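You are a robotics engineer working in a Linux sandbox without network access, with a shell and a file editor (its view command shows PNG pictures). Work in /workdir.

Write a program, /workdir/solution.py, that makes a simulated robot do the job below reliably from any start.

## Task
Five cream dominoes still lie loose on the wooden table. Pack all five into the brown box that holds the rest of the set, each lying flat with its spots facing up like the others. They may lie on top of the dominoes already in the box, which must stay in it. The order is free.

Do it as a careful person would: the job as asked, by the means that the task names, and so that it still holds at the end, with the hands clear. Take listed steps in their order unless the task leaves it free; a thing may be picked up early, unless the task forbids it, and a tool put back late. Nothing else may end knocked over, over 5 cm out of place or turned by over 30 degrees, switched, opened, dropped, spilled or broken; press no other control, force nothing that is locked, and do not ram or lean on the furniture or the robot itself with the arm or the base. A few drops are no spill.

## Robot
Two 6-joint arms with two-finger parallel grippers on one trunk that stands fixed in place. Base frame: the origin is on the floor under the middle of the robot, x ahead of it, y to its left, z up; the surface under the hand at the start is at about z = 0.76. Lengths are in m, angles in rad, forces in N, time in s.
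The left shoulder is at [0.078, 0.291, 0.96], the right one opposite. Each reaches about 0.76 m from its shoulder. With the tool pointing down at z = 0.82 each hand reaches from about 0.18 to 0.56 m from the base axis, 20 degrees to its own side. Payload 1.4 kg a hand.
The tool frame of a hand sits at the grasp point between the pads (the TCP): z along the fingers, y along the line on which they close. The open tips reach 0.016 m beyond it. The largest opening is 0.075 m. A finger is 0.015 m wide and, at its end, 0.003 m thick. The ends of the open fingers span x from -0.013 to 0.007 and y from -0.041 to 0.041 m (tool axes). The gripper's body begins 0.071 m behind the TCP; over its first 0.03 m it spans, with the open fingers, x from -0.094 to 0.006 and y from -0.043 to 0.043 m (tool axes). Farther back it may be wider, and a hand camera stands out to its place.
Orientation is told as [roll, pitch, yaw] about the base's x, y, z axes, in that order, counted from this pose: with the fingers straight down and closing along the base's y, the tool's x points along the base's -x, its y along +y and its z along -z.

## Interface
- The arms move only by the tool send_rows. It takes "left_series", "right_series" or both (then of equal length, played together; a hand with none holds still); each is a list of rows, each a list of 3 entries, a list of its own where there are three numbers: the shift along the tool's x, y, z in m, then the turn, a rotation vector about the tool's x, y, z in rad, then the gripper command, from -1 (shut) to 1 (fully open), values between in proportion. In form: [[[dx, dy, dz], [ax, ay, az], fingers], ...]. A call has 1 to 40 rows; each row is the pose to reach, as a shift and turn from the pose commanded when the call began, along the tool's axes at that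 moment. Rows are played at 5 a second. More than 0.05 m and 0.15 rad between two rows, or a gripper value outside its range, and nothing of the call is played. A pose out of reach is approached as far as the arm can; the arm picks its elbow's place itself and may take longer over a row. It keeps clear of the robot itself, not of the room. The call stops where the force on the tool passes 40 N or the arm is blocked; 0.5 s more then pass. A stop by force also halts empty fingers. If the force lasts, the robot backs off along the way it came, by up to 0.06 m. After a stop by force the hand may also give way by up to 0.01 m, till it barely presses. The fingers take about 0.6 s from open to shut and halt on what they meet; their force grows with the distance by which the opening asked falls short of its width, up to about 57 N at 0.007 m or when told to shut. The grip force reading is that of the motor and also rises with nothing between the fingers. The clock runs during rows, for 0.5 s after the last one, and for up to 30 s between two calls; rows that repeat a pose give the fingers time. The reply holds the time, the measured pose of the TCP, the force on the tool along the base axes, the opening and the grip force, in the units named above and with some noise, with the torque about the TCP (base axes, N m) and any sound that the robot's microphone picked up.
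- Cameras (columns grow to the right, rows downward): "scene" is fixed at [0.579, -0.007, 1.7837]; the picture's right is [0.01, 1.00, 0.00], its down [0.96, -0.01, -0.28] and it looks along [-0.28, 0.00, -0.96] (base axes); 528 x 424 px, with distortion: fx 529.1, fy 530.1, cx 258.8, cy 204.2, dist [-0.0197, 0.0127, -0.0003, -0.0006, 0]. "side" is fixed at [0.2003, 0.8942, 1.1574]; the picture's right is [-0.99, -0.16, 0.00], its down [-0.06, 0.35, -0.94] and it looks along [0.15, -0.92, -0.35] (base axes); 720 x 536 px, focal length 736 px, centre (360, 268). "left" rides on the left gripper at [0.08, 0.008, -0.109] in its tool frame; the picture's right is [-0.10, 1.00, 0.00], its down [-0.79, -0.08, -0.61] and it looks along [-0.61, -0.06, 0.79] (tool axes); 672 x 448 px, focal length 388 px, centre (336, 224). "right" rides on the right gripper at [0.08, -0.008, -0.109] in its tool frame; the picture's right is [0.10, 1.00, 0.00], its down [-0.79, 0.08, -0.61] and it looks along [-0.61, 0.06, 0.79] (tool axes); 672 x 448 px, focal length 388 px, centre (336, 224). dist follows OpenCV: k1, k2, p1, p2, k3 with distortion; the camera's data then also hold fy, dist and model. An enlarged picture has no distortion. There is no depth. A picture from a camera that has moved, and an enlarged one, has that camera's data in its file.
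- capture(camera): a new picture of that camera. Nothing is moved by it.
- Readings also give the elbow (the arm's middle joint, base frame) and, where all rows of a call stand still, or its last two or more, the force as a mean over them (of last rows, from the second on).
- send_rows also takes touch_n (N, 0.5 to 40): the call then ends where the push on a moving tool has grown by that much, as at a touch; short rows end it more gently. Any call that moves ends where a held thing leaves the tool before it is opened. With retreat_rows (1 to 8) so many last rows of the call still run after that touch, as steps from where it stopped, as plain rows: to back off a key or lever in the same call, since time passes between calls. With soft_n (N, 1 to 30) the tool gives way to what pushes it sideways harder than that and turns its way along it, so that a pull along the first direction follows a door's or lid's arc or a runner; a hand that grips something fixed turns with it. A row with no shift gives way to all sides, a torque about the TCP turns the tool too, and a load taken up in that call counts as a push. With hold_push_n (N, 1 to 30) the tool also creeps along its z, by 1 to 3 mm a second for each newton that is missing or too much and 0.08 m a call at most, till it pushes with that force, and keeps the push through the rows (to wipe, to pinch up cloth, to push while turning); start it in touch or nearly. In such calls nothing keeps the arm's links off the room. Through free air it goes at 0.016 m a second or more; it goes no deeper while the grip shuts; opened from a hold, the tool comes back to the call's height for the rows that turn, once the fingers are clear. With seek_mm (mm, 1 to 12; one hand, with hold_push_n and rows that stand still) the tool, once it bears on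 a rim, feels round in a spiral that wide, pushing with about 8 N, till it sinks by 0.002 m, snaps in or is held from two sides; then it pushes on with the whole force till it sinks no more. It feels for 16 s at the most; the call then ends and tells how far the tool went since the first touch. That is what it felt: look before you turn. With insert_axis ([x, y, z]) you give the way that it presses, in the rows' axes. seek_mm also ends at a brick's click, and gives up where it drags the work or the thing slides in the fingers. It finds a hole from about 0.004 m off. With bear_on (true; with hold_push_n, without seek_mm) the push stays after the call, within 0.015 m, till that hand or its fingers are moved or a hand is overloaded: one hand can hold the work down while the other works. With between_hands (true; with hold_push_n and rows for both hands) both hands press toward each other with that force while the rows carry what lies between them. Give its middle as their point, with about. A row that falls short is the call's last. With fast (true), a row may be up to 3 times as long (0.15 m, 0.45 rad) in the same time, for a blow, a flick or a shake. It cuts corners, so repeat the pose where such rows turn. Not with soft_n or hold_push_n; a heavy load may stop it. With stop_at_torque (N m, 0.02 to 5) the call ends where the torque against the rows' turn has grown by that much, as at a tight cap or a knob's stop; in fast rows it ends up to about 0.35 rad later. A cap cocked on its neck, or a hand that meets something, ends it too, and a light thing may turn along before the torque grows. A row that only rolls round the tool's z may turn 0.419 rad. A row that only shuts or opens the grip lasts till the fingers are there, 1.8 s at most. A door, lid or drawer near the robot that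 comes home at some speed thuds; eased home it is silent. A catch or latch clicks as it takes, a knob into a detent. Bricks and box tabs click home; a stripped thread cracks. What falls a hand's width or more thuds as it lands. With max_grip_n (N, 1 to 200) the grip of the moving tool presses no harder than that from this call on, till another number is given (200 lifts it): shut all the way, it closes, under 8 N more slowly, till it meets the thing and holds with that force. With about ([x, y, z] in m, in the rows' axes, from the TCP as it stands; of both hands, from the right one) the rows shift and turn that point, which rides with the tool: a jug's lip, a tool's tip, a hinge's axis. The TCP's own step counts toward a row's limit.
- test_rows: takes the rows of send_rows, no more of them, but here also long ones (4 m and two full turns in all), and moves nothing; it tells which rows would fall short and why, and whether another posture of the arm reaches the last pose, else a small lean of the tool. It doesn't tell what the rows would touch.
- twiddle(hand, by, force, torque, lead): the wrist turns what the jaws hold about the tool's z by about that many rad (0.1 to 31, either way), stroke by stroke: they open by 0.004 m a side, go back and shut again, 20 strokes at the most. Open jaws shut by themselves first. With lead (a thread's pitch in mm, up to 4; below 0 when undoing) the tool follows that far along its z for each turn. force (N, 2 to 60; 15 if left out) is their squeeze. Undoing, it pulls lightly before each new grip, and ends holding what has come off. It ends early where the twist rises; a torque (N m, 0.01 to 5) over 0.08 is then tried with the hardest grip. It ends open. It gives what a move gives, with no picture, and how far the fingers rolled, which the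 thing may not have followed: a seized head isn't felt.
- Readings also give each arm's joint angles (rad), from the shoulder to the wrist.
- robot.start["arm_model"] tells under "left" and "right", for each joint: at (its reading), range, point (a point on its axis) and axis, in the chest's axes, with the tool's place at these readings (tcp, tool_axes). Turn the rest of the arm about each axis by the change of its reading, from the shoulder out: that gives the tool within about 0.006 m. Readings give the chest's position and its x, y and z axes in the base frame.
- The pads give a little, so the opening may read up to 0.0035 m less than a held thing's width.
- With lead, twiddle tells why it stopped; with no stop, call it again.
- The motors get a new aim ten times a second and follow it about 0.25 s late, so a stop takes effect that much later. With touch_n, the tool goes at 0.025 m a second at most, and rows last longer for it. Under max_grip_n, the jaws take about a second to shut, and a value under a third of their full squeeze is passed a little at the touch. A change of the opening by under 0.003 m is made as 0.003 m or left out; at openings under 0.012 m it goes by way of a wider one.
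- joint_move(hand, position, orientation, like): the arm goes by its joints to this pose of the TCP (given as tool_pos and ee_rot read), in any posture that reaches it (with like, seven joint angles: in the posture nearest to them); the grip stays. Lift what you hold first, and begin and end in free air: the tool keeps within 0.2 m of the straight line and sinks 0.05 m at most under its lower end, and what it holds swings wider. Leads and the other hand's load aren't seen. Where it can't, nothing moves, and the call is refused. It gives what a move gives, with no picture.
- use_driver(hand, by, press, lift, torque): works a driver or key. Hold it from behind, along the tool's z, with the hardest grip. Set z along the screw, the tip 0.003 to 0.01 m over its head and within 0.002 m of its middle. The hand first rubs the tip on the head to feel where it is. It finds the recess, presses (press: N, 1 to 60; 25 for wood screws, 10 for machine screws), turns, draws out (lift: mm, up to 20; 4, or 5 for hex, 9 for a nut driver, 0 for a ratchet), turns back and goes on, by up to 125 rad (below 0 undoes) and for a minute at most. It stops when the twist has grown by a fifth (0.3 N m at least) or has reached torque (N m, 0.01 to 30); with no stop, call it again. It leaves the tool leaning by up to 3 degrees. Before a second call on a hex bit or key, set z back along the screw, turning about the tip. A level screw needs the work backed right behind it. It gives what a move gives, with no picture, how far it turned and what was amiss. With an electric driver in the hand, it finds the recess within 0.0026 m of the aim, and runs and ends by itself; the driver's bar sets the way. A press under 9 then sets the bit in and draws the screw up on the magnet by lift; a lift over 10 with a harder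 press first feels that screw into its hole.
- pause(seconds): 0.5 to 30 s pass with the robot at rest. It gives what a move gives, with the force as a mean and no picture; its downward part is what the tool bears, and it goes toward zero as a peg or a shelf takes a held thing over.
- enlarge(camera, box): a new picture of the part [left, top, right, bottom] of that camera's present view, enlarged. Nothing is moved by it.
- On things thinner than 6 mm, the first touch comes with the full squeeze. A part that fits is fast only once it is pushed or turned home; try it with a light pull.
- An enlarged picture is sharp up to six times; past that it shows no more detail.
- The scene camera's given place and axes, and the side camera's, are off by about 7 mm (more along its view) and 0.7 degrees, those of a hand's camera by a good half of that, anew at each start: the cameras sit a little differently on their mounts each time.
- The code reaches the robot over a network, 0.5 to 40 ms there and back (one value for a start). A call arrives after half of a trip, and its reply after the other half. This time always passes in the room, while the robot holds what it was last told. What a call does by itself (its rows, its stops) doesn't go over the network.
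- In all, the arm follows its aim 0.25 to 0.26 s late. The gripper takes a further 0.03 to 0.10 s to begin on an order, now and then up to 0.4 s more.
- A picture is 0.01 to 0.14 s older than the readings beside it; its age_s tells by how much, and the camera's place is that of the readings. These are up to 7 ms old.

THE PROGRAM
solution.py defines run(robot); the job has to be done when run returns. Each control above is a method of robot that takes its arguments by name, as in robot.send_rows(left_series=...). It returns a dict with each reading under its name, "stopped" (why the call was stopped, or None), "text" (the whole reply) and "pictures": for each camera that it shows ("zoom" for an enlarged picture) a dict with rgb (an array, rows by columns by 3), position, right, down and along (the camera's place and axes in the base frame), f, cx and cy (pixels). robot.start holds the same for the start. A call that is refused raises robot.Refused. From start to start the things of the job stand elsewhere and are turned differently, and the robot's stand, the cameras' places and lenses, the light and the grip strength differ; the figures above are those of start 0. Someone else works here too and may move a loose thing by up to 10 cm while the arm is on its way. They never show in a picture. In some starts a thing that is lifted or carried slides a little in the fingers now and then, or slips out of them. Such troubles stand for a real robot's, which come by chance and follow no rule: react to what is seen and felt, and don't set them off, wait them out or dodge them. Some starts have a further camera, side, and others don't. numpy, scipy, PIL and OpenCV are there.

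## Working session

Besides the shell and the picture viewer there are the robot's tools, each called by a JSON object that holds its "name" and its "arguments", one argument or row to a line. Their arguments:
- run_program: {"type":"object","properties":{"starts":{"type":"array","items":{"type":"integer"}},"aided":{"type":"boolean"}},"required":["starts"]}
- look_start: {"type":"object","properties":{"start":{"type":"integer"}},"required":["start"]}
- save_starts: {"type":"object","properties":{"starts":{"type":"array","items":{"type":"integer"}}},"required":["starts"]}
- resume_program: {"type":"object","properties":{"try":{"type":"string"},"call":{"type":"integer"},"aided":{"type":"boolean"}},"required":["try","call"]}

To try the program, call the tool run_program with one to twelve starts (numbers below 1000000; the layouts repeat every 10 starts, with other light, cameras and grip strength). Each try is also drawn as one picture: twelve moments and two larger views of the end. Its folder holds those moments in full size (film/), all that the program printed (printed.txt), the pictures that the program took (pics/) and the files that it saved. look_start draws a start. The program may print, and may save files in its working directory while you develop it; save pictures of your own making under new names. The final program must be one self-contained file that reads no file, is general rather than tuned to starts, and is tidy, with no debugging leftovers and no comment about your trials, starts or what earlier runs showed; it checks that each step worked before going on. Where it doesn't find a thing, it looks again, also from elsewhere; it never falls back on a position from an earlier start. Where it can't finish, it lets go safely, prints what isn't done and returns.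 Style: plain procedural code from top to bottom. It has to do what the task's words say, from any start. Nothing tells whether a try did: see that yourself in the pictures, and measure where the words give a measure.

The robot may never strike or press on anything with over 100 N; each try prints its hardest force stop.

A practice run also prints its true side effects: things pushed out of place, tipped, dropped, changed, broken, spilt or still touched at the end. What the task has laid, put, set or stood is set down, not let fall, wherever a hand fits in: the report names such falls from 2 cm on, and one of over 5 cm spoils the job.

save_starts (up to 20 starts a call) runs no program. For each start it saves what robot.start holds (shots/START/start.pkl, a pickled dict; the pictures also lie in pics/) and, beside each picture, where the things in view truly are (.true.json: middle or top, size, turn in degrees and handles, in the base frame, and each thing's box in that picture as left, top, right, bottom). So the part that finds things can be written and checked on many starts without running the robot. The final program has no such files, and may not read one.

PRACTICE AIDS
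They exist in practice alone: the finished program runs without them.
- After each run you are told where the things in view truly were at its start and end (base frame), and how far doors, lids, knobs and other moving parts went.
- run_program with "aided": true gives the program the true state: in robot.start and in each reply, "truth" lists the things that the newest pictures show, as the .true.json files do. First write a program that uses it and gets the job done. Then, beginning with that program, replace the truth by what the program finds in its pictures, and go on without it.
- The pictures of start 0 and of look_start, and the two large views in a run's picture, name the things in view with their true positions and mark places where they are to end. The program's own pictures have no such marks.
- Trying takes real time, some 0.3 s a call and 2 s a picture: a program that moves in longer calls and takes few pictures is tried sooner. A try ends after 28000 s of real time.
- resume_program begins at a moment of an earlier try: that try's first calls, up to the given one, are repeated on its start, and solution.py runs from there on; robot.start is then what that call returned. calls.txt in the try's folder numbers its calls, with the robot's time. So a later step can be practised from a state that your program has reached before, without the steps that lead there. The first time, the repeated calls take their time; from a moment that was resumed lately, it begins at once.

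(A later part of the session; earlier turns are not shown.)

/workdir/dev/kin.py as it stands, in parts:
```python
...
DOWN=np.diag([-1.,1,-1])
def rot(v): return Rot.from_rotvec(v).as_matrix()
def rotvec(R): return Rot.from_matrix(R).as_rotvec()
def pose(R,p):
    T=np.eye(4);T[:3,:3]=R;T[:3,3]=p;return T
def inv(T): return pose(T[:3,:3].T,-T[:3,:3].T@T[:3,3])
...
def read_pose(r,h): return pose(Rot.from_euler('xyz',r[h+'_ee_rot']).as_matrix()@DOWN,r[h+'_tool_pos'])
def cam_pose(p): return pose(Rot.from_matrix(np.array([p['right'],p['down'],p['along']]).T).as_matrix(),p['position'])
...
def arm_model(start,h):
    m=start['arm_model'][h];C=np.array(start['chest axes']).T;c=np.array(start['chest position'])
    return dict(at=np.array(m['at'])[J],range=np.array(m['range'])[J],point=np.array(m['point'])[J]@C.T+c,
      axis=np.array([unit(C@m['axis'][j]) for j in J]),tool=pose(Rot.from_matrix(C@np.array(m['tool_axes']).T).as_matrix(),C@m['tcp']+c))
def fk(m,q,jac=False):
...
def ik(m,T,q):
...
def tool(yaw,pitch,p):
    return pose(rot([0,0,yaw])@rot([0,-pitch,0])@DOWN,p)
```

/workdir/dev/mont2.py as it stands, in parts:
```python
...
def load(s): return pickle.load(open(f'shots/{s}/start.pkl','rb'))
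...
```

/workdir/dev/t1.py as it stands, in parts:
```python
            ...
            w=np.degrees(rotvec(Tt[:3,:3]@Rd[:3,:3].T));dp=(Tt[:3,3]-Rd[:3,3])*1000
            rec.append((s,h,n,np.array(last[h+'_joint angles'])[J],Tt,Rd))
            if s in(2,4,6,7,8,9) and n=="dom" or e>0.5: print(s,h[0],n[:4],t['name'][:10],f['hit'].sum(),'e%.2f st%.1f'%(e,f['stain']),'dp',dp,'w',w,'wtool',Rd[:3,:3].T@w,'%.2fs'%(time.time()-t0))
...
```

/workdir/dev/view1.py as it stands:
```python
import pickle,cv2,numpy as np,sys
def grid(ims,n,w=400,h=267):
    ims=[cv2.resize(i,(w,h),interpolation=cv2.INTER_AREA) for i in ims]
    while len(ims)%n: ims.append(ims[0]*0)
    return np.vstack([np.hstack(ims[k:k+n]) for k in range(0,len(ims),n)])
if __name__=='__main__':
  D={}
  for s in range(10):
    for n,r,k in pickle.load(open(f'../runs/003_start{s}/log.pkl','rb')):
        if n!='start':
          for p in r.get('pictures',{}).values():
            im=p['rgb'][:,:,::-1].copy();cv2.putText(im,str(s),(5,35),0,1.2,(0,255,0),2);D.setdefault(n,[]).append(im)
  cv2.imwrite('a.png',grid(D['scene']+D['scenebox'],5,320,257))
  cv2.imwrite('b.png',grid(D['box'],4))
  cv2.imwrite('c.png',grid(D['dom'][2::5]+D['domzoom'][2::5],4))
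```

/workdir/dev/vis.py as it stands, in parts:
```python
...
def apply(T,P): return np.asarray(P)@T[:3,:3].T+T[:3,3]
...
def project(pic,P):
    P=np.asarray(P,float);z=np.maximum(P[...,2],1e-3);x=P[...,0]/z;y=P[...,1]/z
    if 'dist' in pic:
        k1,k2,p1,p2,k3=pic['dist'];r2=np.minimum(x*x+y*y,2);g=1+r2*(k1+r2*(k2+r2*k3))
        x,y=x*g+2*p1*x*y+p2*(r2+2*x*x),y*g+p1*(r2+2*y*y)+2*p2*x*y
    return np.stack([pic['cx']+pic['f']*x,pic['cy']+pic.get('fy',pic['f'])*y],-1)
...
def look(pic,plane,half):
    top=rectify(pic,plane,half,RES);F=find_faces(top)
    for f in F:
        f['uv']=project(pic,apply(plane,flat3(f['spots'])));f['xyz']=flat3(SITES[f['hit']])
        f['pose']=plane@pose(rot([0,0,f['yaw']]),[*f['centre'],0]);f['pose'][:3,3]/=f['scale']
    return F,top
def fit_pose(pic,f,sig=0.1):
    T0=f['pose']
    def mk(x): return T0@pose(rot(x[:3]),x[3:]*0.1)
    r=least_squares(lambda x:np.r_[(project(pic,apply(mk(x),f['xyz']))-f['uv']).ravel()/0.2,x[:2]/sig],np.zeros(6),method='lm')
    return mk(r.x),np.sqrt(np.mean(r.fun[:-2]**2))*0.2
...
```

```bash
cd /workdir/dev; cat > t4.py <<'E'
from vis import *
from view1 import grid
np.set_printoptions(precision=1,suppress=True,linewidth=170)
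def tips(pic,mount,width=0.0751):
    rgb=cv2.GaussianBlur(pic['rgb'].astype(np.float32),(0,0),0.7);out=[]
    for side in(-1,1):
        u,v=project(pic,apply(inv(mount),[0.004,side*(width/2+0.0015),0.016])).astype(int)
        win=rgb[v-35:v+45,u-45:u+46];red=win[...,0]
        lo=np.percentile(red[-12:],15);hi=np.percentile(red[:12],30)
        lab,n=ndi.label(red<(lo+hi)/2)
        ids=lab[-1][lab[-1]>0]
        if not len(ids) or hi<1.5*lo: return None
        m=lab==np.bincount(ids).argmax();w=m.sum(1);top=np.argmax(w>=3)
        if top<3 or not 6<=w[top+6]<=18 or not 14<=w[min(top+22,79)]<=40: return None
        xs=np.nonzero(m[top+2:top+7])[1].mean()
        col=red[top-3:top+4,int(round(xs))-1:int(round(xs))+2].mean(1);y=top-3+np.clip((col-col[-1])/(col[0]-col[-1]),0,1).sum()
        out.append([u-45+xs+0.5,v-35+y])
    return np.array(out)
if __name__=='__main__':
  ims=[];res={'left':[],'right':[]}
  for s in range(20):
    st=pickle.load(open(f'../shots/{s}/start.pkl','rb'))
    L=pickle.load(open(f'../runs/003_start{s}/log.pkl','rb')) if s<10 else []
    for h in('left','right'):
        mount=inv(read_pose(st,h))@cam_pose(st['pictures'][h])
        if s==0: print(mount.round(4).tolist())
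        P=[]
        for p in [st['pictures'][h]]+[r['pictures'][h] for n,r,k in L if n in('dom','box') and k['h']==h]:
            t=tips(p,mount)
            if t is None: continue
            ray=np.c_[(t-[p['cx'],p['cy']])/p['f'],[1,1]]@mount[:3,:3].T
            ab=np.linalg.lstsq(np.c_[-ray[0],ray[1]],[0,0.0781,0],rcond=None)[0]
            P.append(((ray*ab[:,None]).mean(0)+mount[:3,3])*1000)
            if len(P)==1 and s<6:
                for q in t:
                    u,v=q.astype(int);im=cv2.resize(p['rgb'][v-20:v+40,u-30:u+30,::-1],None,fx=4,fy=4,interpolation=cv2.INTER_CUBIC);cv2.circle(im,tuple(((q-[u-30,v-20])*4).astype(int)),2,(0,255,0),-1);ims.append(im)
        if P:
            res[h].append(np.median(P,0))
            if s<10: print(s,h,len(P),np.median(P,0),'sd',np.std(P,0))
  for h in res: print(h,len(res[h]),np.mean(res[h],0),np.std(res[h],0))
  cv2.imwrite('a.png',grid(ims,8,200,200))
E
python3 t4.py
```

```text
[[-0.0982, -0.7872, -0.6089, 0.0797], [0.9952, -0.0774, -0.0604, 0.0078], [0.0005, -0.6119, 0.791, -0.1102], [0.0, 0.0, 0.0, 1.0]]
0 left 2 [ 5.7  5.3 11.2] sd [0.  0.  0.1]
[[0.0969, -0.7869, -0.6095, 0.0805], [0.9953, 0.0764, 0.0595, -0.0081], [-0.0003, -0.6124, 0.7906, -0.1095], [0.0, 0.0, 0.0, 1.0]]
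0 right 2 [13.6  1.7  8.2] sd [7.6 2.5 9.5]
1 left 1 [8.5 2.7 8.4] sd [0. 0. 0.]
1 right 2 [10.9  1.9 11.7] sd [0.1 0.  0.1]
2 left 2 [ 7.2 -2.  16.2] sd [0. 0. 0.]
2 right 2 [ 7.5  4.1 16.5] sd [0.2 0.1 0.4]
3 left 4 [11.   1.7  6.4] sd [0.  0.  0.2]
3 right 3 [ 7.  -4.4 13.4] sd [0.1 0.1 0.1]
4 left 2 [ 9.1 -3.1 12.1] sd [0. 0. 0.]
4 right 3 [10.6  0.2 13.5] sd [0.2 0.  0.3]
5 left 3 [ 5.9 -0.6 15.8] sd [0.1 0.2 0.1]
5 right 2 [ 6.6 -0.9 14.8] sd [0.1 0.1 0.3]
6 left 2 [ 2.8  0.3 10.9] sd [0. 0. 0.]
6 right 3 [ 7.8 -0.8 19. ] sd [0.3 0.2 0.7]
7 left 2 [18.3  3.7 -0.4] sd [ 9.2  3.8 11.5]
7 right 2 [ 2.   1.7 18.4] sd [0.  0.1 0.1]
8 left 1 [10.5  1.3 11.7] sd [0. 0. 0.]
8 right 4 [ 1.   1.9 18. ] sd [5.3 1.8 7.8]
9 left 1 [ 6.2  8.8 14. ] sd [0. 0. 0.]
9 right 4 [ 6.8  2.9 14.2] sd [6.  3.1 7.3]
left 13 [ 7.1  1.8 13.5] [ 7.9  3.5 11.3]
right 12 [ 7.3  1.1 14.7] [3.6 2.3 3.3]
```

View /workdir/dev/a.png

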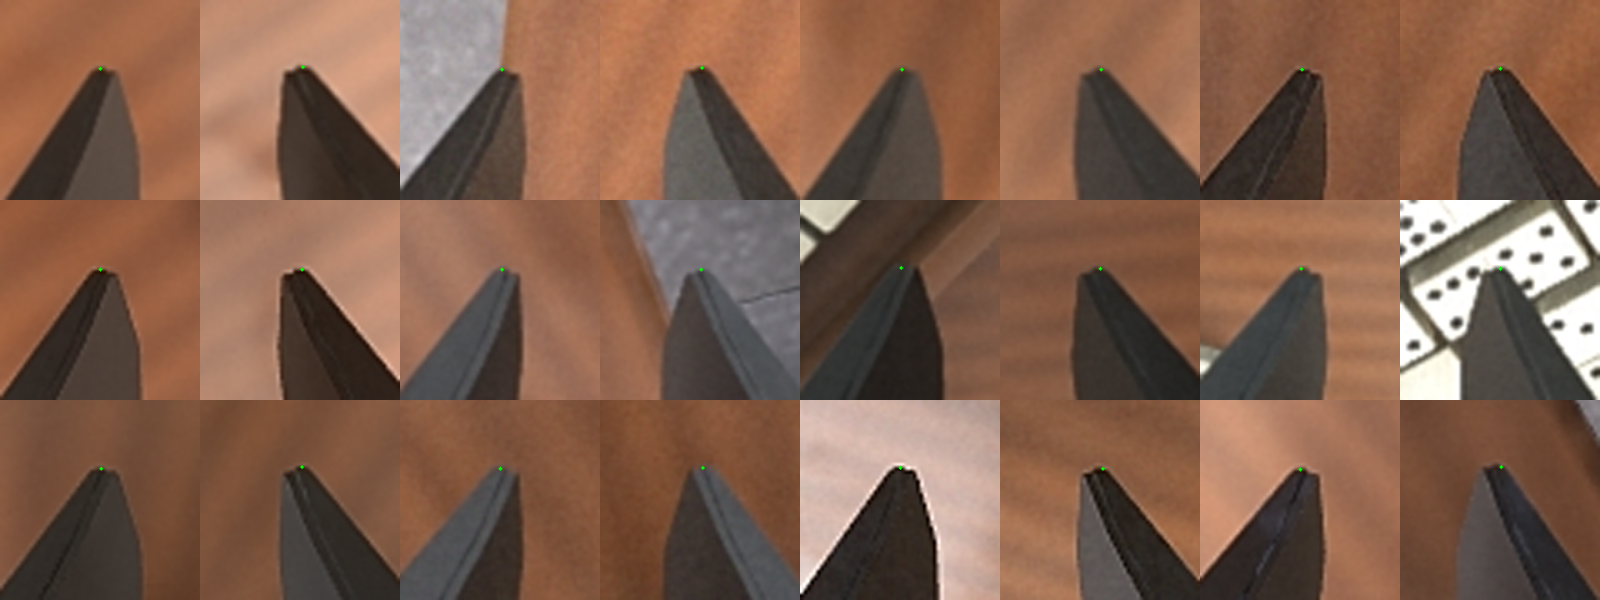

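```bash
cd /workdir; (cat dev/kin.py; sed '1d' dev/vis.py) > solution.py; cat >> solution.py <<'E'
LOG=[]
def wrap(a): return (a+np.pi)%(2*np.pi)-np.pi
def run(robot):
    st=robot.start;rng=np.random.default_rng(1)
    M={h:arm_model(st,h) for h in ('left','right')}
    truth={t['name']:t for t in st['truth']};last={}
    def keep(name,r,**k):
        for t in r.get('truth') or []: truth[t['name']]=t
        if 'left_tool_pos' in r: last.update(r)
        LOG.append((name,r,k)); return r
    keep('start',st)
    def jm(h,T,name='jm'):
        e=Rot.from_matrix(T[:3,:3]@DOWN).as_euler('xyz')
        try: return keep(name,robot.joint_move(hand=h,position=T[:3,3].tolist(),orientation=e.tolist()),h=h,T=T)
        except robot.Refused as x: print('refused',name,h,x)
    def line(h,A,B,g=1,**kw):
        D=inv(A)@B;v=rotvec(D[:3,:3]);n=int(max(np.linalg.norm(D[:3,3])/0.02,np.linalg.norm(v)/0.1))+1
        rows=[[(D[:3,3]*k/n).tolist(),(v*k/n).tolist(),g] for k in list(range(1,n+1))+[n]]
        r=keep('line',robot.send_rows(**{h+'_series':rows},**kw),h=h,T=B)
        if r['stopped']: print(r['text'][:400])
        return r
    def park(h):
        s=1 if h=='left' else -1
        jm(h,tool(s*1.2,0,[0.14,s*0.51,1.0]))
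    def see(h,t,name):
        p=keep(name,robot.capture(camera=h),h=h,t=t)['pictures'][h];t=truth[t['name']]
        D=pose(rot([0,0,np.radians(t['yaw'])]),[*t['centre'][:2],0.77]);C=cam_pose(p)
        F,top=look(p,inv(C)@D,0.08);F=[f for f in F if np.hypot(*f['centre'])<0.05]
        if F: return C@fit_pose(p,F[0])[0]
    park('left');park('right');keep('scene',robot.capture(camera='scene'))
    loose=[t for t in truth.values() if 'centre' in t and t['centre'][2]<0.766]
    for h in M:
        m=M[h];base=m['point'][0]
        mine=sorted([t for t in loose if (t['centre'][1]>-0.015)==(h=='left')],key=lambda t:np.hypot(*(np.array(t['centre'])-base)[:2]))
        for t in mine:
            n=0
            for _ in range(3000):
                c=np.array(truth[t['name']]['centre']);az=np.arctan2(*(c-base)[1::-1])
                T=tool(az+rng.uniform(-1.3,1.3),rng.uniform(-0.2,0.7),c+[rng.uniform(-.04,.04),rng.uniform(-.04,.04),rng.uniform(0.10,0.16)])
                K=inv(T@inv(read_pose(st,h))@cam_pose(st['pictures'][h]));uv=project(st['pictures'][h],apply(K,c))
                if not(60<uv[1]<150 and 150<uv[0]<520): continue
                q=ik(m,T,m['at'])
                if q is None or q[2]<0.33 or (q-m['range'][:,0]).min()<0.08 or (m['range'][:,1]-q).min()<0.08: continue
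                if jm(h,T): see(h,t,'dom');n+=1
                if n>=8: break
            if t is mine[0]:
                c=np.array(truth[t['name']]['centre']);yaw=np.radians(truth[t['name']]['yaw']);yaw=yaw if abs(wrap(yaw-az))<np.pi/2 else wrap(yaw+np.pi)
                T=tool(yaw,0,[c[0],c[1],0.87]);jm(h,T);U=tool(yaw,0,[c[0],c[1],0.81]);line(h,T,U);T=U
                D=see(h,t,'dom')
                if D is None: continue
                n=D[:3,2];w=np.cross([0,0,1],n);U=T.copy();U[:3,:3]=rot(w)@T[:3,:3];U[:3,3]=D[:3,3]+n*0.018;line(h,T,U);T=U
                for k in range(9):
                    see(h,t,'touch');U=T.copy();U[2,3]-=0.003;line(h,T,U);T=U
                U=T.copy();U[2,3]=0.87;line(h,T,U)
        park(h)
    pickle.dump(LOG,open('log.pkl','wb'))
    print('done')
E
```

```text
(no output)
```

{"name": "run_program", "arguments": {
  "starts": [2,5,7,3],
  "aided": true
}}

```text
start 2: the program ran to its end; ended at 83 s after 131 calls; force stops 0; side effects: none; picture: runs/004_start2/film.png
truly, at the start (base frame, m): double nine domino middle [0.321, -0.281, 0.765], turned 63.0 degrees; domino box top [0.404, 0.083, 0.764], turned -88.0 degrees; nine six domino middle [0.582, -0.114, 0.765], turned -51.0 degrees; six three domino middle [0.573, 0.089, 0.765], turned -125.0 degrees; eight three domino middle [0.504, 0.277, 0.765], turned -40.0 degrees; eight one domino middle [0.314, 0.431, 0.765], turned -23.0 degrees; seven six domino middle [0.349, 0.189, 0.779], turned -88.0 degrees; nine seven domino middle [0.357, -0.027, 0.779], turned -88.0 degrees; seven blank domino middle [0.384, 0.19, 0.779], turned -88.0 degrees; double seven domino middle [0.357, -0.026, 0.769], turned -88.0 degrees; nine two domino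 middle [0.349, 0.189, 0.769], turned -88.0 degrees; seven two domino middle [0.355, 0.027, 0.779], turned -88.0 degrees; eight five domino middle [0.351, 0.136, 0.779], turned -88.0 degrees; four two domino middle [0.383, 0.19, 0.769], turned -88.0 degrees; double five domino middle [0.417, 0.192, 0.779], turned -88.0 degrees; four three domino middle [0.385, 0.137, 0.779], turned -88.0 degrees
truly, at the end (base frame, m): double nine domino middle [0.321, -0.281, 0.765], turned 63.0 degrees; domino box top [0.404, 0.083, 0.764], turned -88.0 degrees; nine six domino middle [0.582, -0.114, 0.765], turned -51.0 degrees; six three domino middle [0.573, 0.089, 0.765], turned -125.0 degrees; eight three domino middle [0.504, 0.277, 0.765], turned -40.0 degrees; eight one domino middle [0.314, 0.431, 0.765], turned -23.0 degrees; seven six domino middle [0.349, 0.189, 0.779], turned -88.0 degrees; nine two domino middle [0.349, 0.189, 0.769], turned -88.0 degrees; seven blank domino middle [0.384, 0.19, 0.779], turned -88.0 degrees
done

start 5: the program ran to its end; ended at 84 s after 131 calls; force stops 0; side effects: none; picture: runs/004_start5/film.png
truly, at the start (base frame, m): double nine domino middle [0.28, -0.122, 0.765], turned -124.0 degrees; domino box top [0.41, 0.077, 0.764], turned -89.0 degrees; nine six domino middle [0.555, -0.192, 0.765], turned 91.0 degrees; six three domino middle [0.563, 0.115, 0.765], turned -150.0 degrees; eight three domino middle [0.33, 0.392, 0.765], turned -17.0 degrees; eight one domino middle [0.338, 0.292, 0.765], turned 98.0 degrees; nine seven domino middle [0.36, -0.032, 0.779], turned -89.0 degrees; double seven domino middle [0.36, -0.031, 0.769], turned -89.0 degrees; seven two domino middle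 [0.359, 0.022, 0.779], turned -89.0 degrees; nine four domino middle [0.395, -0.032, 0.779], turned -89.0 degrees; nine eight domino middle [0.36, 0.023, 0.769], turned -89.0 degrees; eight six domino middle [0.394, -0.032, 0.769], turned -89.0 degrees; six five domino middle [0.394, 0.023, 0.779], turned -89.0 degrees; nine five domino middle [0.394, 0.023, 0.769], turned -89.0 degrees; six one domino middle [0.359, 0.077, 0.779], turned -89.0 degrees; six blank domino middle [0.359, 0.076, 0.769], turned -89.0 degrees
truly, at the end (base frame, m): double nine domino middle [0.28, -0.122, 0.765], turned -124.0 degrees; domino box top [0.41, 0.077, 0.764], turned -89.0 degrees; nine six domino middle [0.555, -0.192, 0.765], turned 91.0 degrees; six three domino middle [0.563, 0.115, 0.765], turned -150.0 degrees; eight three domino middle [0.33, 0.392, 0.765], turned -17.0 degrees; eight one domino middle [0.338, 0.292, 0.765], turned 98.0 degrees
done

start 7: the program ran to its end; ended at 84 s after 131 calls; force stops 0; side effects: none; picture: runs/004_start7/film.png
truly, at the start (base frame, m): double nine domino middle [0.289, -0.164, 0.765], turned -3.0 degrees; domino box top [0.351, 0.069, 0.764], turned -148.0 degrees; nine six domino middle [0.496, -0.177, 0.765], turned 54.0 degrees; six three domino middle [0.593, 0.097, 0.765], turned 131.0 degrees; eight three domino middle [0.367, 0.274, 0.765], turned -2.0 degrees; eight one domino middle [0.384, 0.366, 0.765], turned 155.0 degrees; nine one domino middle [0.286, -0.032, 0.769], turned -148.0 degrees; eight blank domino middle [0.269, -0.003, 0.769], turned -148.0 degrees; nine four domino middle [0.25, 0.026, 0.779], turned -148.0 degrees; double three domino middle [0.315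, 0.026, 0.779], turned -148.0 degrees; six one domino middle [0.324, 0.113, 0.779], turned -148.0 degrees; double six domino middle [0.332, -0.003, 0.769], turned -148.0 degrees; eight six domino middle [0.25, 0.026, 0.769], turned -148.0 degrees; eight five domino middle [0.37, 0.141, 0.779], turned -148.0 degrees; seven two domino middle [0.278, 0.084, 0.779], turned -148.0 degrees; five three domino middle [0.314, 0.026, 0.769], turned -148.0 degrees
truly, at the end (base frame, m): double nine domino middle [0.289, -0.164, 0.765], turned -3.0 degrees; domino box top [0.351, 0.069, 0.764], turned -148.0 degrees; nine six domino middle [0.496, -0.177, 0.765], turned 54.0 degrees; six three domino middle [0.593, 0.097, 0.765], turned 131.0 degrees; eight three domino middle [0.433, 0.291, 0.765], turned -6.0 degrees; eight one domino middle [0.384, 0.366, 0.765], turned 155.0 degrees
done

start 3: the program ran to its end; ended at 79 s after 115 calls; force stops 0; side effects: none; picture: runs/004_start3/film.png
truly, at the start (base frame, m): double nine domino middle [0.383, -0.364, 0.765], turned 163.0 degrees; domino box top [0.404, -0.019, 0.764], turned -51.0 degrees; nine six domino middle [0.476, -0.345, 0.765], turned -17.0 degrees; six three domino middle [0.656, -0.008, 0.765], turned -8.0 degrees; eight three domino middle [0.374, 0.312, 0.765], turned 92.0 degrees; eight one domino middle [0.289, 0.297, 0.765], turned 8.0 degrees; double five domino middle [0.349, 0.075, 0.779], turned -51.0 degrees; five one domino middle [0.375, 0.097, 0.769], turned -51.0 degrees; double one domino middle [0.349, 0.076, 0.769], turned -51.0 degrees; seven blank domino middle [0.323, 0.054, 0.779], turned -51.0 degrees; four two domino middle [0.323, 0.054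, 0.769], turned -51.0 degrees; four blank domino middle [0.383, 0.034, 0.779], turned -51.0 degrees; three blank domino middle [0.41, 0.055, 0.769], turned -51.0 degrees; five four domino middle [0.383, 0.033, 0.769], turned -51.0 degrees; seven six domino middle [0.296, 0.032, 0.779], turned -51.0 degrees; four three domino middle [0.356, 0.012, 0.779], turned -51.0 degrees
truly, at the end (base frame, m): double nine domino middle [0.383, -0.364, 0.765], turned 163.0 degrees; domino box top [0.404, -0.019, 0.764], turned -51.0 degrees; nine six domino middle [0.476, -0.345, 0.765], turned -17.0 degrees; six three domino middle [0.656, -0.008, 0.765], turned -8.0 degrees; eight three domino middle [0.374, 0.312, 0.765], turned 92.0 degrees; eight one domino middle [0.289, 0.297, 0.765], turned 8.0 degrees
done
```

```bash
cd /workdir/dev; cat > t5.py <<'E'
from vis import *
from t4 import tips
np.set_printoptions(precision=1,suppress=True,linewidth=170)
APEX=np.array([0.0065,0,0.0145])
data={}
for s in (2,3,5,7):
    L=pickle.load(open(f'../runs/004_start{s}/log.pkl','rb'));st=L[0][1]
    for h in('left','right'):
        m=arm_model(st,h);mount=inv(read_pose(st,h))@cam_pose(st['pictures'][h]);P=[]
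        for n,r,k in L:
            if n in('dom','touch') and k['h']==h:
                p=r['pictures'][h];t=tips(p,mount)
                if t is None: continue
                ray=np.c_[(t-[p['cx'],p['cy']])/p['f'],[1,1]]@mount[:3,:3].T
                ab=np.linalg.lstsq(np.c_[-ray[0],ray[1]],[0,0.0781,0],rcond=None)[0]
                P.append(((ray*ab[:,None]).mean(0)+mount[:3,3]))
        mt=mount.copy();mt[:3,3]-=np.median(P,0)-APEX
        rows=[];tch=[]
        for n,r,k in L:
            if 'T' in k: last=r;cmd=k['T']
            if n in('dom','touch') and k['h']==h:
                p=r['pictures'][h];t=[x for x in r['truth'] if x['name']==k['t']['name']]
                if not t: continue
                t=t[0];D=pose(rot([0,0,np.radians(t['yaw'])]),[*t['centre'][:2],0.77]);C=cam_pose(p)
                F,top=look(p,inv(C)@D,0.08);F=[f for f in F if np.hypot(*f['centre'])<0.05 and f['hit'].sum()>7]
                if not F: continue
                T,e=fit_pose(p,F[0])
                if (C@T)[:3,0]@D[:3,0]<0: T=T@pose(rot([0,0,np.pi]),[0,0,0])
                Rd=C@inv(mount);Tt=D@inv(T)@inv(mt);q=np.array(last[h+'_joint angles'])[J]
                rows.append((q,Rd,Tt,n,ik(m,cmd,q),t['name']))
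                if n=='touch': tch.append('%.1f/%.1f/%.1f/%.0f'%((cmd[2,3]-.776)*1e3,(Rd[2,3]-.776)*1e3,(apply(Tt,[[0,-.039,.016],[0,.039,.016]])[:,2].min()-.76)*1e3,last[h+'_ft_force'][2]))
        print(s,h,'cmd/read/seen tip/Fz',' '.join(tch))
        data[s,h]=(m,rows)
pickle.dump(data,open('data.pkl','wb'))
import matplotlib;matplotlib.use('agg');import matplotlib.pyplot as plt
fig,ax=plt.subplots(8,6,figsize=(16,13))
for a,(k,(m,rows)) in zip(ax,data.items()):
    Q=[];E=[]
    for q,Rd,Tt,n,qc,_ in rows:
        F,Jm=fk(m,q,True);e=np.r_[Tt[:3,3]-Rd[:3,3],rotvec(Tt[:3,:3]@Rd[:3,:3].T)]
        w=np.linalg.solve(Jm[3:,3:],e[3:]);Q.append(q);E.append(np.r_[e[:3]*1000,np.degrees(w)])
    Q=np.array(Q);E=np.array(E)
    for j,x in enumerate([2,2,2,2,4,5]): a[j].scatter(Q[:,x],E[:,j],c=Q[:,3],s=12);a[j].set_title(f'{k} e{j} vs q{x+1}',fontsize=8)
plt.tight_layout();plt.savefig('a.png',dpi=95)
E
python3 t5.py
```

```text
2 left cmd/read/seen tip/Fz 10.7/12.4/10.0/-0 7.7/10.5/8.5/2 4.7/7.5/5.3/1 1.7/4.5/2.5/2 -1.3/2.4/0.1/2 -4.3/1.9/-0.1/4 -7.3/1.3/-0.1/7 -10.3/0.9/0.0/8 -13.3/0.5/0.0/12
2 right cmd/read/seen tip/Fz 9.7/10.4/9.1/1 6.7/7.9/7.0/2 3.7/5.9/5.1/2 0.7/2.8/2.2/1 -2.3/0.3/-0.6/1 -5.3/0.1/-0.7/4 -8.3/-0.0/-0.8/6 -11.3/-0.1/-1.1/10 -14.3/-0.4/-1.5/12
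3 left cmd/read/seen tip/Fz 19.1/22.1/22.3/1 16.1/18.7/19.2/2 13.1/15.2/16.0/2 10.1/12.6/13.4/2 7.1/8.9/9.7/1 4.1/6.4/7.2/2 1.1/3.8/4.4/1 -1.9/0.4/1.3/2 -4.9/-1.2/-0.3/3
3 right cmd/read/seen tip/Fz 12.7/16.8/16.5/1 9.7/13.8/13.7/1 6.7/10.4/10.2/2 3.7/7.3/7.1/1 0.7/4.7/4.5/2 -2.3/1.1/1.0/2 -5.3/0.1/0.2/2 -8.3/-0.2/0.2/4 -11.3/-0.4/0.1/6
5 left cmd/read/seen tip/Fz 9.2/9.9/10.1/2 6.2/7.9/8.2/2 3.2/4.6/5.3/-0 0.2/2.1/2.8/2 -2.8/-0.6/0.2/2 -5.8/-0.7/0.1/5 -8.8/-0.8/0.3/7 -11.8/-0.8/0.3/10 -14.8/-1.0/0.1/12
5 right cmd/read/seen tip/Fz 9.7/13.0/14.0/1 6.7/9.9/11.2/1 3.7/6.4/7.7/1 0.7/3.8/5.0/2 -2.3/1.2/2.5/2 -5.3/-1.0/0.3/4 -8.3/-1.2/0.2/5 -11.3/-1.4/0.2/7 -14.3/-1.6/0.2/9
7 left cmd/read/seen tip/Fz 17.1/19.1/19.5/-0 14.1/16.9/17.1/0 11.1/14.5/14.9/2 8.1/12.3/12.8/1 5.1/9.0/9.3/1 2.1/6.7/7.1/1 -0.9/4.7/5.0/2 -3.9/0.7/1.4/1 -6.9/-1.1/-0.5/2
7 right cmd/read/seen tip/Fz 7.7/10.8/10.6/2 4.7/7.7/7.6/1 1.7/4.3/3.8/1 -1.3/1.6/1.3/1 -4.3/0.4/0.3/5 -7.3/0.2/0.3/6 -10.3/0.1/0.4/8 -13.3/-0.1/0.2/10 -16.3/-0.2/0.3/14Traceback (most recent call last):
  File "/workdir/dev/t5.py", line 35, in <module>
    import matplotlib;matplotlib.use('agg');import matplotlib.pyplot as plt
    ^^^^^^^^^^^^^^^^^
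ModuleNotFoundError: No module named 'matplotlib'
```

```bash
cd /workdir/dev; cat > t6.py <<'E'
from kin import *
np.set_printoptions(precision=1,suppress=True,linewidth=170)
data=pickle.load(open('data.pkl','rb'))
W=np.array([1e3]*3+[1/0.006]*3)
def feats(m,q,qc,kind):
    F,Jm=fk(m,q,True);B=[Jm*0.04]
    if 'g' in kind: B.append(Jm*(q-[0,.6,1.4,1,1.57,0])*0.03)
    if 'q' in kind: B.append(Jm*(q-[0,.6,1.4,1,1.57,0])**2*0.02)
    if 's' in kind: B+= [Jm*np.sin(k*q)*0.02 for k in(1,2)]+[Jm*np.cos(k*q)*0.02 for k in(1,2)]
    if 'S' in kind: B+= [Jm*np.sin(k*q)*0.01 for k in(3,4,6)]+[Jm*np.cos(k*q)*0.01 for k in(3,4,6)]
    if 'b' in kind: B.append(Jm*np.clip((qc-q)/0.005,-1,1)*0.005)
    if 'l' in kind: B.append(Jm*Jm[2]*0.06)
    if 't' in kind: B+= [np.vstack([np.eye(3),np.zeros((3,3))])*0.01,np.vstack([F[:3,:3],np.zeros((3,3))])*0.01]
    return np.hstack(B)
for kind in ['','t','tg','tl','tb','tgl','ts','tgq','tsS','tglb','tsb']:
    out=[]
    for k,(m,rows) in data.items():
        rows=[r for r in rows if r[3]=='dom']
        A=np.array([feats(m,r[0],r[4],kind)*W[:,None] for r in rows]);y=np.array([np.r_[r[2][:3,3]-r[1][:3,3],rotvec(r[2][:3,:3]@r[1][:3,:3].T)]*W for r in rows])
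        res=[]
        for i in range(len(rows)):
            o=np.arange(len(rows))!=i;a=A[o].reshape(-1,A.shape[2]);x=np.linalg.solve(a.T@a+np.eye(a.shape[1]),a.T@y[o].ravel());res.append(y[i]-A[i]@x)
        out.append(np.sqrt(np.mean(np.square(res),0)))
        if kind=='tg': print('   ',k,len(rows),'raw',np.sqrt((y**2).mean(0)),'off',np.degrees(x[:6]*.04),'gain%',x[6:12]*3,'t',x[12:]*10)
    print(kind,np.mean(out,0),'z:',np.array(out)[:,2])
m,rows=data[2,'right']
for q,Rd,Tt,n,qc,nm in rows:
    if n=='dom':
        F,Jm=fk(m,q,True);w=rotvec(Tt[:3,:3]@Rd[:3,:3].T);print(q.round(2).tolist(),(Tt[:3,3]-Rd[:3,3])*1e3,np.degrees(np.linalg.solve(Jm[3:,3:],w)),(qc-q)*1e3)
E
python3 t6.py
```

```text
 [3.8 3.1 3.7 2.4 3.4 0.9] z: [6.6 7.7 0.8 1.1 5.6 0.9 5.5 1.6]
t [3.6 2.5 3.4 2.3 3.  0.8] z: [6.  7.2 0.9 0.8 5.1 1.  5.7 0.8]
    (2, 'left') 22 raw [ 6.5  7.8  5.8  8.  14.8  3.2] off [-0.4  1.3 -3.3  7.1  0.4 -1.5] gain% [-0.6  0.2  0.5  4.6 -1.6 -0.2] t [14.5 -1.9  1.1  0.3 -3.1  9.8]
    (2, 'right') 14 raw [ 4.4  3.7  7.1  5.7 13.3  1.9] off [-1.4 -1.3  2.6 -5.9 -1.  -0.5] gain% [  2.2  -6.2  -5.9 -10.5   1.7  -0.1] t [-18.    2.   14.3   3.4   2.8   9.7]
    (3, 'left') 14 raw [1.9 2.3 1.  6.3 2.8 2.6] off [ 0.  -0.8  0.5  1.2 -2.   0.9] gain% [-1.   3.1  0.7 -1.5 -0.5 -0.6] t [ 5.6  5.  -4.3 -1.   0.6  0.2]
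    (3, 'right') 17 raw [ 1.9  1.3  0.7  4.4  2.9 10.4] off [ 0.8  0.1 -0.7 -0.1  1.4  4.5] gain% [-2.1 -0.4 -0.5 -1.7 -1.2 -0.2] t [-4.2 -4.  -5.1  0.7 -0.3 -2.8]
    (5, 'left') 24 raw [4.4 3.5 4.7 4.6 9.5 3.5] off [-0.7  0.2  2.3 -5.2 -1.2  0.5] gain% [-0.  -2.6 -2.5 -2.3 -1.5 -0.2] t [-11.9  -0.7   5.9  -0.5  -1.   -6.7]
    (5, 'right') 17 raw [2.4 4.  1.6 4.8 2.8 7. ] off [ 0.5 -0.5  1.4  0.4  1.5  2.4] gain% [-1.2  1.  -0.1  1.1 -1.  -0. ] t [ 6.1  2.4 -4.1 -1.2 -0.6 -6.3]
    (7, 'left') 22 raw [ 5.4  4.5  5.5  3.5  9.2 13.2] off [-0.2 -0.3 -3.   6.  -0.4  4.4] gain% [-1.1  4.2  3.4  2.3 -1.5 -0.7] t [  8.7   2.7 -15.6  -2.9   1.5   0.9]
    (7, 'right') 17 raw [1.6 3.4 1.4 1.4 5.6 3.1] off [-1.  -1.   0.6  2.1 -0.9 -2. ] gain% [-0.1  0.7 -0.6 -1.4 -1.4  0.3] t [ 8.3  5.  -7.   0.   0.2 -1.8]
tg [3.6 2.4 3.6 2.3 3.1 0.9] z: [6.1 7.4 1.  0.9 5.6 0.9 5.8 0.9]
tl [3.6 2.5 3.5 2.2 3.  0.9] z: [6.  7.2 0.9 0.8 5.2 1.  6.  0.8]
tb [3.7 2.5 3.6 2.3 3.2 0.8] z: [5.8 8.3 0.8 0.9 4.9 1.1 6.5 0.7]
tgl [3.5 2.4 3.6 2.3 3.1 0.9] z: [6.3 7.2 1.  0.8 5.6 1.  6.1 0.9]
ts [3.1 2.2 3.1 2.2 2.9 1. ] z: [5.4 5.5 1.1 0.9 5.1 1.  4.7 1. ]
tgq [3.2 2.2 3.5 2.3 3.1 0.9] z: [5.4 7.1 1.  0.9 5.9 1.  5.5 1. ]
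tsS [3.  2.4 2.8 2.2 2.9 1.2] z: [5.9 2.6 1.4 1.  4.1 1.1 5.2 0.9]
tglb [3.6 2.4 3.7 2.3 3.2 0.8] z: [6.5 8.4 0.9 0.9 4.4 1.  6.8 0.8]
tsb [3.3 2.2 3.2 2.3 3.  1. ] z: [5.6 6.6 0.9 0.9 4.7 1.1 5.1 0.8]
[0.25, 0.13, 2.11, 0.92, 1.62, -1.08] [-2.3  2.7 -0.1] [-4.4 -1.   1. ] [ 0.9  1.2 10.9 -3.   5.5 -1.7]
[0.22, 0.06, 2.1, 1.0, 1.58, -0.9] [-6.   4.9 -2.2] [-6.3  0.1  1.2] [ -2.2  -7.9 -11.6   5.9  -2.6  10.4]
[0.19, 0.21, 1.95, 1.05, 1.63, -0.63] [-6.3 -0.1 -3.6] [-7.1 -2.3  0.5] [ -2.3  10.3 -11.7   8.    1.5   4.3]
[-0.09, -0.25, 2.39, 0.65, 1.55, -0.08] [ 0.3 -1.4  5.3] [-4.1 -1.   0.6] [-0.2 -8.8 15.   2.1 -5.1  4.6]
[0.2, 0.25, 2.01, 0.93, 1.6, -0.68] [-2.6  2.4 -0.9] [-4.7 -0.6  1.1] [  3.5  11.4 -11.7   1.9   8.9   1.8]
[0.08, 0.02, 2.16, 0.94, 1.55, -0.98] [ 3.6 -0.3  1.1] [-2.5 -1.9  0.4] [-2.8 -8.1 10.7  9.3 -5.8 -0.9]
[0.07, -0.14, 2.28, 0.78, 1.67, 0.44] [-0.1  1.6  3.2] [-4.1 -1.   0.6] [-2.4 -7.3  7.1 -4.   6.4  1.9]
[-0.02, -0.03, 2.3, 0.75, 1.36, -1.04] [0.  0.  2.9] [-4.1 -0.9  0.7] [-4.8  4.2  5.5 -7.4 -3.9 -6.7]
[0.2, 0.28, 2.22, 0.63, 1.56, -0.9] [-0.4  2.3  0.4] [-4.1 -1.   0.8] [ 3.   6.2  3.7 -5.3  6.8  6.8]
[0.36, 1.0, 0.74, 1.09, 1.72, 0.43] [-3.4  2.3  1.3] [-3.6 -0.4 -0.1] [ 3.1 -9.7 -7.2  5.2  6.3  5.2]
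[0.33, 1.0, 0.65, 1.24, 1.51, -0.23] [-4.5  3.2 -0.3] [-3.1 -0.5 -0.1] [ -4.8  -9.3 -13.4   5.6  -4.2  -6. ]
[0.35, 1.04, 0.63, 1.15, 1.51, -0.19] [-4.   1.   2.5] [-3.4 -0.3 -0. ] [  5.7   8.3  13.1 -14.1   3.4   2.9]
[0.4, 1.21, 0.33, 1.49, 1.92, 1.22] [10.9 10.3 23.9] [-8.5 -0.2 -0.1] [  2.3 -35.2  67.6 -50.    4.2   3.1]
[0.3, 1.04, 0.62, 1.22, 1.33, -0.74] [0.1 4.2 8.1] [-4.2 -0.6 -0.3] [-2.9  8.8 -2.3 -2.4 -3.1 -4.9]
```

```bash
cd /workdir/dev; cat > t7.py <<'E'
from kin import *
np.set_printoptions(precision=1,suppress=True,linewidth=170)
data=pickle.load(open('data.pkl','rb'))
for key in [(2,'left'),(7,'left')]:
  m,rows=data[key]
  for q,Rd,Tt,n,qc,nm in sorted(rows,key=lambda r:r[0][3]):
    if n=='dom':
        F,Jm=fk(m,q,True);w=rotvec(Tt[:3,:3]@Rd[:3,:3].T);print(nm[:7],q.round(2).tolist(),'%.2f'%q[1:4].sum(),(Tt[:3,3]-Rd[:3,3])*1e3,np.degrees(np.linalg.solve(Jm[3:,3:],w)),(qc-q)[1:4]*1e3)
  print()
E
python3 t7.py
```

```text
eight o [-0.37, 0.37, 2.09, 0.67, 1.57, -0.76] 3.13 [ 1.  -8.6 -0.6] [ 4.9 -0.  -0.8] [ 8.3  6.2 -0. ]
eight o [-0.65, 0.06, 2.16, 0.69, 1.42, -0.56] 2.91 [  2.5 -16.1  -6.2] [ 6.1  1.1 -1. ] [-11.2  10.9  -9.6]
six thr [0.37, 0.78, 1.12, 0.85, 1.57, -0.0] 2.76 [17.3  0.7 10.9] [ 3.6  1.  -1.5] [-29.7  19.4 -22.5]
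eight t [-0.03, 0.63, 1.43, 0.92, 1.67, 0.54] 2.98 [12.1  0.1  6.7] [ 2.5  0.9 -1.2] [-12.5  17.8 -10.8]
six thr [0.32, 0.92, 0.94, 0.96, 1.31, -0.64] 2.83 [ 5.   5.3 -3.1] [ 5.1  1.  -1.6] [-11.   -2.7  -7.2]
eight o [-0.66, 0.34, 1.93, 0.98, 1.44, 0.89] 3.25 [  6.2 -14.8   0.2] [ 6.4  2.2 -1. ] [-7.4  4.8 -3.6]
eight o [-0.4, 0.29, 1.92, 1.02, 1.57, -0.04] 3.23 [ 2.  -8.2  3.8] [ 5.5  0.6 -1.3] [ 10.1 -16.5   1.2]
eight t [0.17, 0.72, 1.28, 1.03, 1.93, 1.25] 3.02 [-0.9  3.7 -3.3] [ 5.7  1.3 -1.2] [-8.  14.4 -1. ]
eight t [0.08, 0.63, 1.4, 1.06, 1.47, -0.96] 3.09 [-1.8  3.  -3.8] [ 5.6  0.8 -1. ] [-13.   -4.8  -0.9]
eight o [-0.44, 0.26, 1.79, 1.08, 1.58, 0.46] 3.13 [ 3.  -7.8  0.6] [ 6.7  0.9 -0.7] [-12.3   8.1  -7.2]
six thr [0.45, 0.96, 0.83, 1.09, 1.85, 0.8] 2.89 [-3.6 12.9 -9.3] [ 6.3  1.8 -1.4] [-17.4  18.3 -15.8]
six thr [0.34, 1.03, 0.74, 1.12, 1.42, -0.5] 2.89 [-6.2 10.9 -7.4] [ 6.   1.3 -1.1] [-24.   21.  -13.8]
eight t [0.02, 0.67, 1.26, 1.12, 1.45, -0.98] 3.05 [-3.9 -0.9 -4.1] [ 5.4  1.2 -1. ] [ 8.8 -1.5  1.2]
eight o [-0.45, 0.31, 1.7, 1.14, 1.57, -0.54] 3.16 [ 2.3  2.5 -1.5] [ 7.8 -3.6 -1.5] [-10.6   7.1  -5.6]
eight t [0.06, 0.7, 1.22, 1.14, 1.46, -0.95] 3.06 [-4.3  0.7 -5.8] [ 5.7  0.9 -1. ] [ 13.5 -31.4  14.1]
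eight o [-0.52, 0.41, 1.66, 1.16, 1.57, -0.01] 3.23 [-0.2 -7.9  2. ] [ 4.7 -1.  -1.7] [11.4 -9.7  7.5]
eight o [-0.4, 0.36, 1.7, 1.17, 1.58, -0.13] 3.24 [-1.2 -4.5  3.2] [ 4.6 -0.8 -1.4] [ 8.3 -8.   8. ]
eight t [0.06, 0.66, 1.22, 1.2, 1.53, -0.61] 3.08 [-2.7  0.5 -3. ] [ 4.9  0.7 -1.4] [12.3 -4.3  3.7]
eight t [0.07, 0.86, 0.99, 1.24, 1.67, 1.18] 3.09 [-3.9  2.7 -4.3] [ 6.3  1.4 -1.1] [ 8.8 -1.1  1.6]
eight o [-0.39, 0.44, 1.59, 1.28, 1.66, -0.49] 3.31 [-3.9 -7.   3.1] [ 2.7 -0.9 -1.3] [ 7.1 -6.5  3.1]
six thr [0.34, 0.99, 0.6, 1.32, 1.34, -0.83] 2.91 [-10.8  11.7 -12.7] [ 6.7  1.  -1.5] [ 20.8 -28.2  34.4]
eight t [0.13, 0.93, 0.86, 1.35, 1.6, -0.26] 3.14 [-12.2   6.5  -9.2] [ 7.5  0.6 -1.3] [ 25.6 -29.2 103.9]

eight t [-0.05, 0.05, 2.18, 0.68, 1.43, -0.53] 2.91 [-3.8 -1.3 -3.5] [3.2 0.3 4.9] [-15.2   8.9  -6.1]
eight o [-0.33, 0.26, 1.99, 0.73, 1.66, 0.5] 2.97 [ 1.7 -4.8 -2.8] [ 3.5 -0.9  4.4] [-12.1   6.8  -0.5]
eight t [0.08, 0.48, 1.92, 0.74, 1.57, 0.04] 3.13 [3.5 3.4 0.9] [ 2.7 -0.   4.6] [10.8  7.5 -5.8]
eight o [-0.11, 0.3, 1.87, 0.83, 1.57, -0.04] 3.00 [-1.1 -1.4 -0. ] [ 3.3 -0.5  4.5] [ 8.  -7.3  5.3]
six thr [0.33, 0.86, 0.99, 0.91, 1.56, -0.0] 2.76 [14.9  2.   7.7] [1.9 0.1 4.8] [-23.8  16.2 -20. ]
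eight o [-0.21, 0.36, 1.76, 0.93, 1.65, 0.66] 3.05 [ 3.4 -0.8 -1.6] [ 4.2 -0.4  4.8] [-12.4   7.6  -3.4]
eight o [-0.19, 0.29, 1.84, 0.94, 1.47, -0.94] 3.07 [-5.8 -1.9 -2. ] [ 2.8 -0.5  4.5] [-11.6   6.2  -1.2]
eight t [0.13, 0.36, 1.8, 1.01, 1.56, 0.54] 3.17 [ 0.3  4.8 -0.1] [2.1 0.2 4.8] [5.1 4.5 0.7]
eight t [-0.08, 0.42, 1.81, 1.01, 1.45, 0.9] 3.25 [ 1.7  1.5 -0.4] [ 1.8 -0.4  4.3] [-9.1  5.1  1.5]
six thr [0.3, 1.0, 0.73, 1.04, 1.31, -0.64] 2.76 [0.8 4.6 3. ] [1.8 0.3 4.6] [16.9 16.7  8.4]
eight t [0.17, 0.41, 1.73, 1.07, 1.57, -0.02] 3.21 [-1.2  2.8  0.5] [1.8 0.2 4.8] [10.5 -5.3  2.7]
eight o [-0.12, 0.42, 1.71, 1.1, 1.59, -0.26] 3.23 [-0.1  1.3  2. ] [ 3.  -1.1  4.4] [ 8.9 -6.6  5.3]
eight o [-0.22, 0.37, 1.66, 1.14, 1.56, 0.58] 3.18 [ 4.1 -0.5 -0.2] [ 3.5 -0.5  4.2] [-11.9  -6.5   5.8]
eight t [0.09, 0.35, 1.65, 1.16, 1.58, -0.56] 3.16 [-4.2  0.6 -0.1] [2.4 0.6 5. ] [-15.4  11.6  -5.3]
eight t [0.02, 0.46, 1.59, 1.19, 1.57, -0.03] 3.23 [9.1 4.1 3.3] [ 6.3 -1.3  4.5] [ 7.8 -7.1  2.6]
six thr [0.33, 1.02, 0.57, 1.19, 1.61, 0.08] 2.78 [-10.8   8.3 -18.5] [5.9 0.2 4.6] [ 21.  -16.4  19.9]
six thr [0.42, 1.09, 0.6, 1.21, 1.85, 0.79] 2.89 [ -5.3  11.3 -13.1] [5.  0.4 4.7] [-20.6  23.4 -23.5]
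eight t [0.13, 0.46, 1.56, 1.22, 1.58, -0.14] 3.24 [-3.2  4.8  0.7] [ 1.  -0.3  4.9] [ 11.6 -11.5   7.1]
eight o [-0.3, 0.49, 1.57, 1.24, 1.55, 0.18] 3.30 [ 3.4 -0.   1.9] [ 3.1 -1.   4.1] [ 10.7 -10.1   7.5]
eight o [-0.29, 0.64, 1.4, 1.27, 1.59, -0.08] 3.31 [ 2.5 -0.3  0.1] [ 3.2 -2.1  3.7] [ 13.8 -10.2   8.4]
eight t [0.14, 0.49, 1.52, 1.3, 1.66, -0.52] 3.30 [-6.   0.5  1.7] [0.8 1.1 5.5] [ 9.8 -9.5  6.2]
six thr [0.4, 1.08, 0.55, 1.3, 1.88, 0.99] 2.92 [-1.3 10.5 -6.4] [3.4 0.2 4.7] [ 12.6 -11.1   8.7]
```

```bash
cd /workdir; python3 - <<'E'
s=open('solution.py').read()
i=s.index("    for h in M:\n        m=M[h];base")
s=s[:i]+'''    np.set_printoptions(precision=1,suppress=True,linewidth=170)
    for h,name,qs in (('right','nine six domino',[[0.4,1.21,0.33,1.49,1.92,1.22],[0.36,1.0,0.74,1.09,1.72,0.43]]),('left','six three domino',[[0.34,0.99,0.6,1.32,1.34,-0.83],[0.37,0.78,1.12,0.85,1.57,0],[0.34,0.99,0.6,1.32,1.34,-0.83]])):
        t=truth[name]
        for q in qs:
            jm(h,fk(M[h],np.array(q)))
            for k in range(5):
                D=see(h,t,'dom');p=LOG[-1][1]['pictures'][h]
                print(h[0],last['time'],p['age_s'],np.array(last[h+'_joint angles'])[J][1:4].tolist(),None if D is None else ((D[:3,3]-[*t['centre'][:2],0.77])*1000,np.degrees(D[:2,2])))
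                keep('pause',robot.pause(seconds=0.5))
        park(h)
'''
open('solution.py','w').write(s)
E
```

```text
(no output)
```

{"name": "run_program", "arguments": {
  "starts": [2],
  "aided": true
}}

```text
start 2: the program ran to its end; ended at 41 s after 60 calls; force stops 0; side effects: none; picture: runs/005_start2/film.png
truly, at the start (base frame, m): double nine domino middle [0.321, -0.281, 0.765], turned 63.0 degrees; domino box top [0.404, 0.083, 0.764], turned -88.0 degrees; nine six domino middle [0.582, -0.114, 0.765], turned -51.0 degrees; six three domino middle [0.573, 0.089, 0.765], turned -125.0 degrees; eight three domino middle [0.504, 0.277, 0.765], turned -40.0 degrees; eight one domino middle [0.314, 0.431, 0.765], turned -23.0 degrees; seven six domino middle [0.349, 0.189, 0.779], turned -88.0 degrees; nine seven domino middle [0.357, -0.027, 0.779], turned -88.0 degrees; seven blank domino middle [0.384, 0.19, 0.779], turned -88.0 degrees; double seven domino middle [0.357, -0.026, 0.769], turned -88.0 degrees; nine two domino middle [0.349, 0.189, 0.769], turned -88.0 degrees; seven two domino middle [0.355, 0.027, 0.779], turned -88.0 degrees; eight five domino middle [0.351, 0.136, 0.779], turned -88.0 degrees; four two domino middle [0.383, 0.19, 0.769], turned -88.0 degrees; double five domino middle [0.417, 0.192, 0.779], turned -88.0 degrees; four three domino middle [0.385, 0.137, 0.779], turned -88.0 degrees
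truly, at the end (base frame, m): double nine domino middle [0.321, -0.281, 0.765], turned 63.0 degrees; domino box top [0.404, 0.083, 0.764], turned -88.0 degrees; nine six domino middle [0.582, -0.114, 0.765], turned -51.0 degrees; six three domino middle [0.573, 0.089, 0.765], turned -125.0 degrees; eight three domino middle [0.504, 0.277, 0.765], turned -40.0 degrees; eight one domino middle [0.314, 0.431, 0.765], turned -23.0 degrees
r 5.7 0.028 [1.225, 0.314, 1.515] None
r 6.8 0.038 [1.243, 0.297, 1.524] None
r 7.9 0.027 [1.239, 0.298, 1.508] None
r 8.9 0.05 [1.239, 0.298, 1.506] (array([ -6.1,  -9.4, -13.4]), array([5.2, 2.5]))
r 10.0 0.046 [1.239, 0.305, 1.506] (array([ 7.2, -3.1, -2.2]), array([3.3, 1.6]))
r 12.1 0.042 [0.997, 0.73, 1.079] None
r 13.2 0.052 [0.983, 0.759, 1.073] None
r 14.2 0.031 [0.984, 0.757, 1.086] (array([13.7,  2.4,  8.4]), array([0.9, 0.6]))
r 15.3 0.051 [0.984, 0.749, 1.086] (array([-1.8, -3.8, -5.8]), array([3.3, 1.5]))
r 16.4 0.037 [0.984, 0.749, 1.086] (array([-1.8, -3.9, -5.7]), array([3.3, 1.5]))
l 20.9 0.049 [0.963, 0.621, 1.293] None
l 22.0 0.039 [0.967, 0.623, 1.279] None
l 23.1 0.052 [0.967, 0.625, 1.278] None
l 24.1 0.051 [0.967, 0.616, 1.276] (array([ 20.9, -19.3,  16. ]), array([-5.5,  3.2]))
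l 25.2 0.051 [0.967, 0.616, 1.276] (array([ 20.9, -19.3,  15.9]), array([-5.4,  3.3]))
l 27.3 0.05 [0.799, 1.105, 0.869] (array([-16.6,  -9.6, -14.5]), array([-1.6,  2.1]))
l 28.4 0.039 [0.81, 1.101, 0.862] (array([ -2.3, -14. ,   0.9]), array([-3.1,  2.9]))
l 29.5 0.048 [0.81, 1.11, 0.86] (array([ 10.7, -18.2,  16.3]), array([-5.6,  3.7]))
l 30.6 0.048 [0.81, 1.11, 0.86] (array([ 10.8, -18.2,  16.3]), array([-5.5,  3.6]))
l 31.6 0.047 [0.81, 1.11, 0.86] (array([ 10.8, -18.3,  16.2]), array([-5.5,  3.6]))
l 33.8 0.046 [0.976, 0.62, 1.3] None
l 34.8 0.036 [0.97, 0.641, 1.281] None
l 35.9 0.045 [0.97, 0.627, 1.279] (array([ 21.2, -18.6,  16.3]), array([-5.3,  3.2]))
l 37.0 0.045 [0.97, 0.627, 1.279] (array([ 21.2, -18.6,  16.3]), array([-5.2,  3.3]))
l 38.0 0.044 [0.97, 0.627, 1.279] (array([ 21.2, -18.5,  16.4]), array([-5.3,  3.2]))
```

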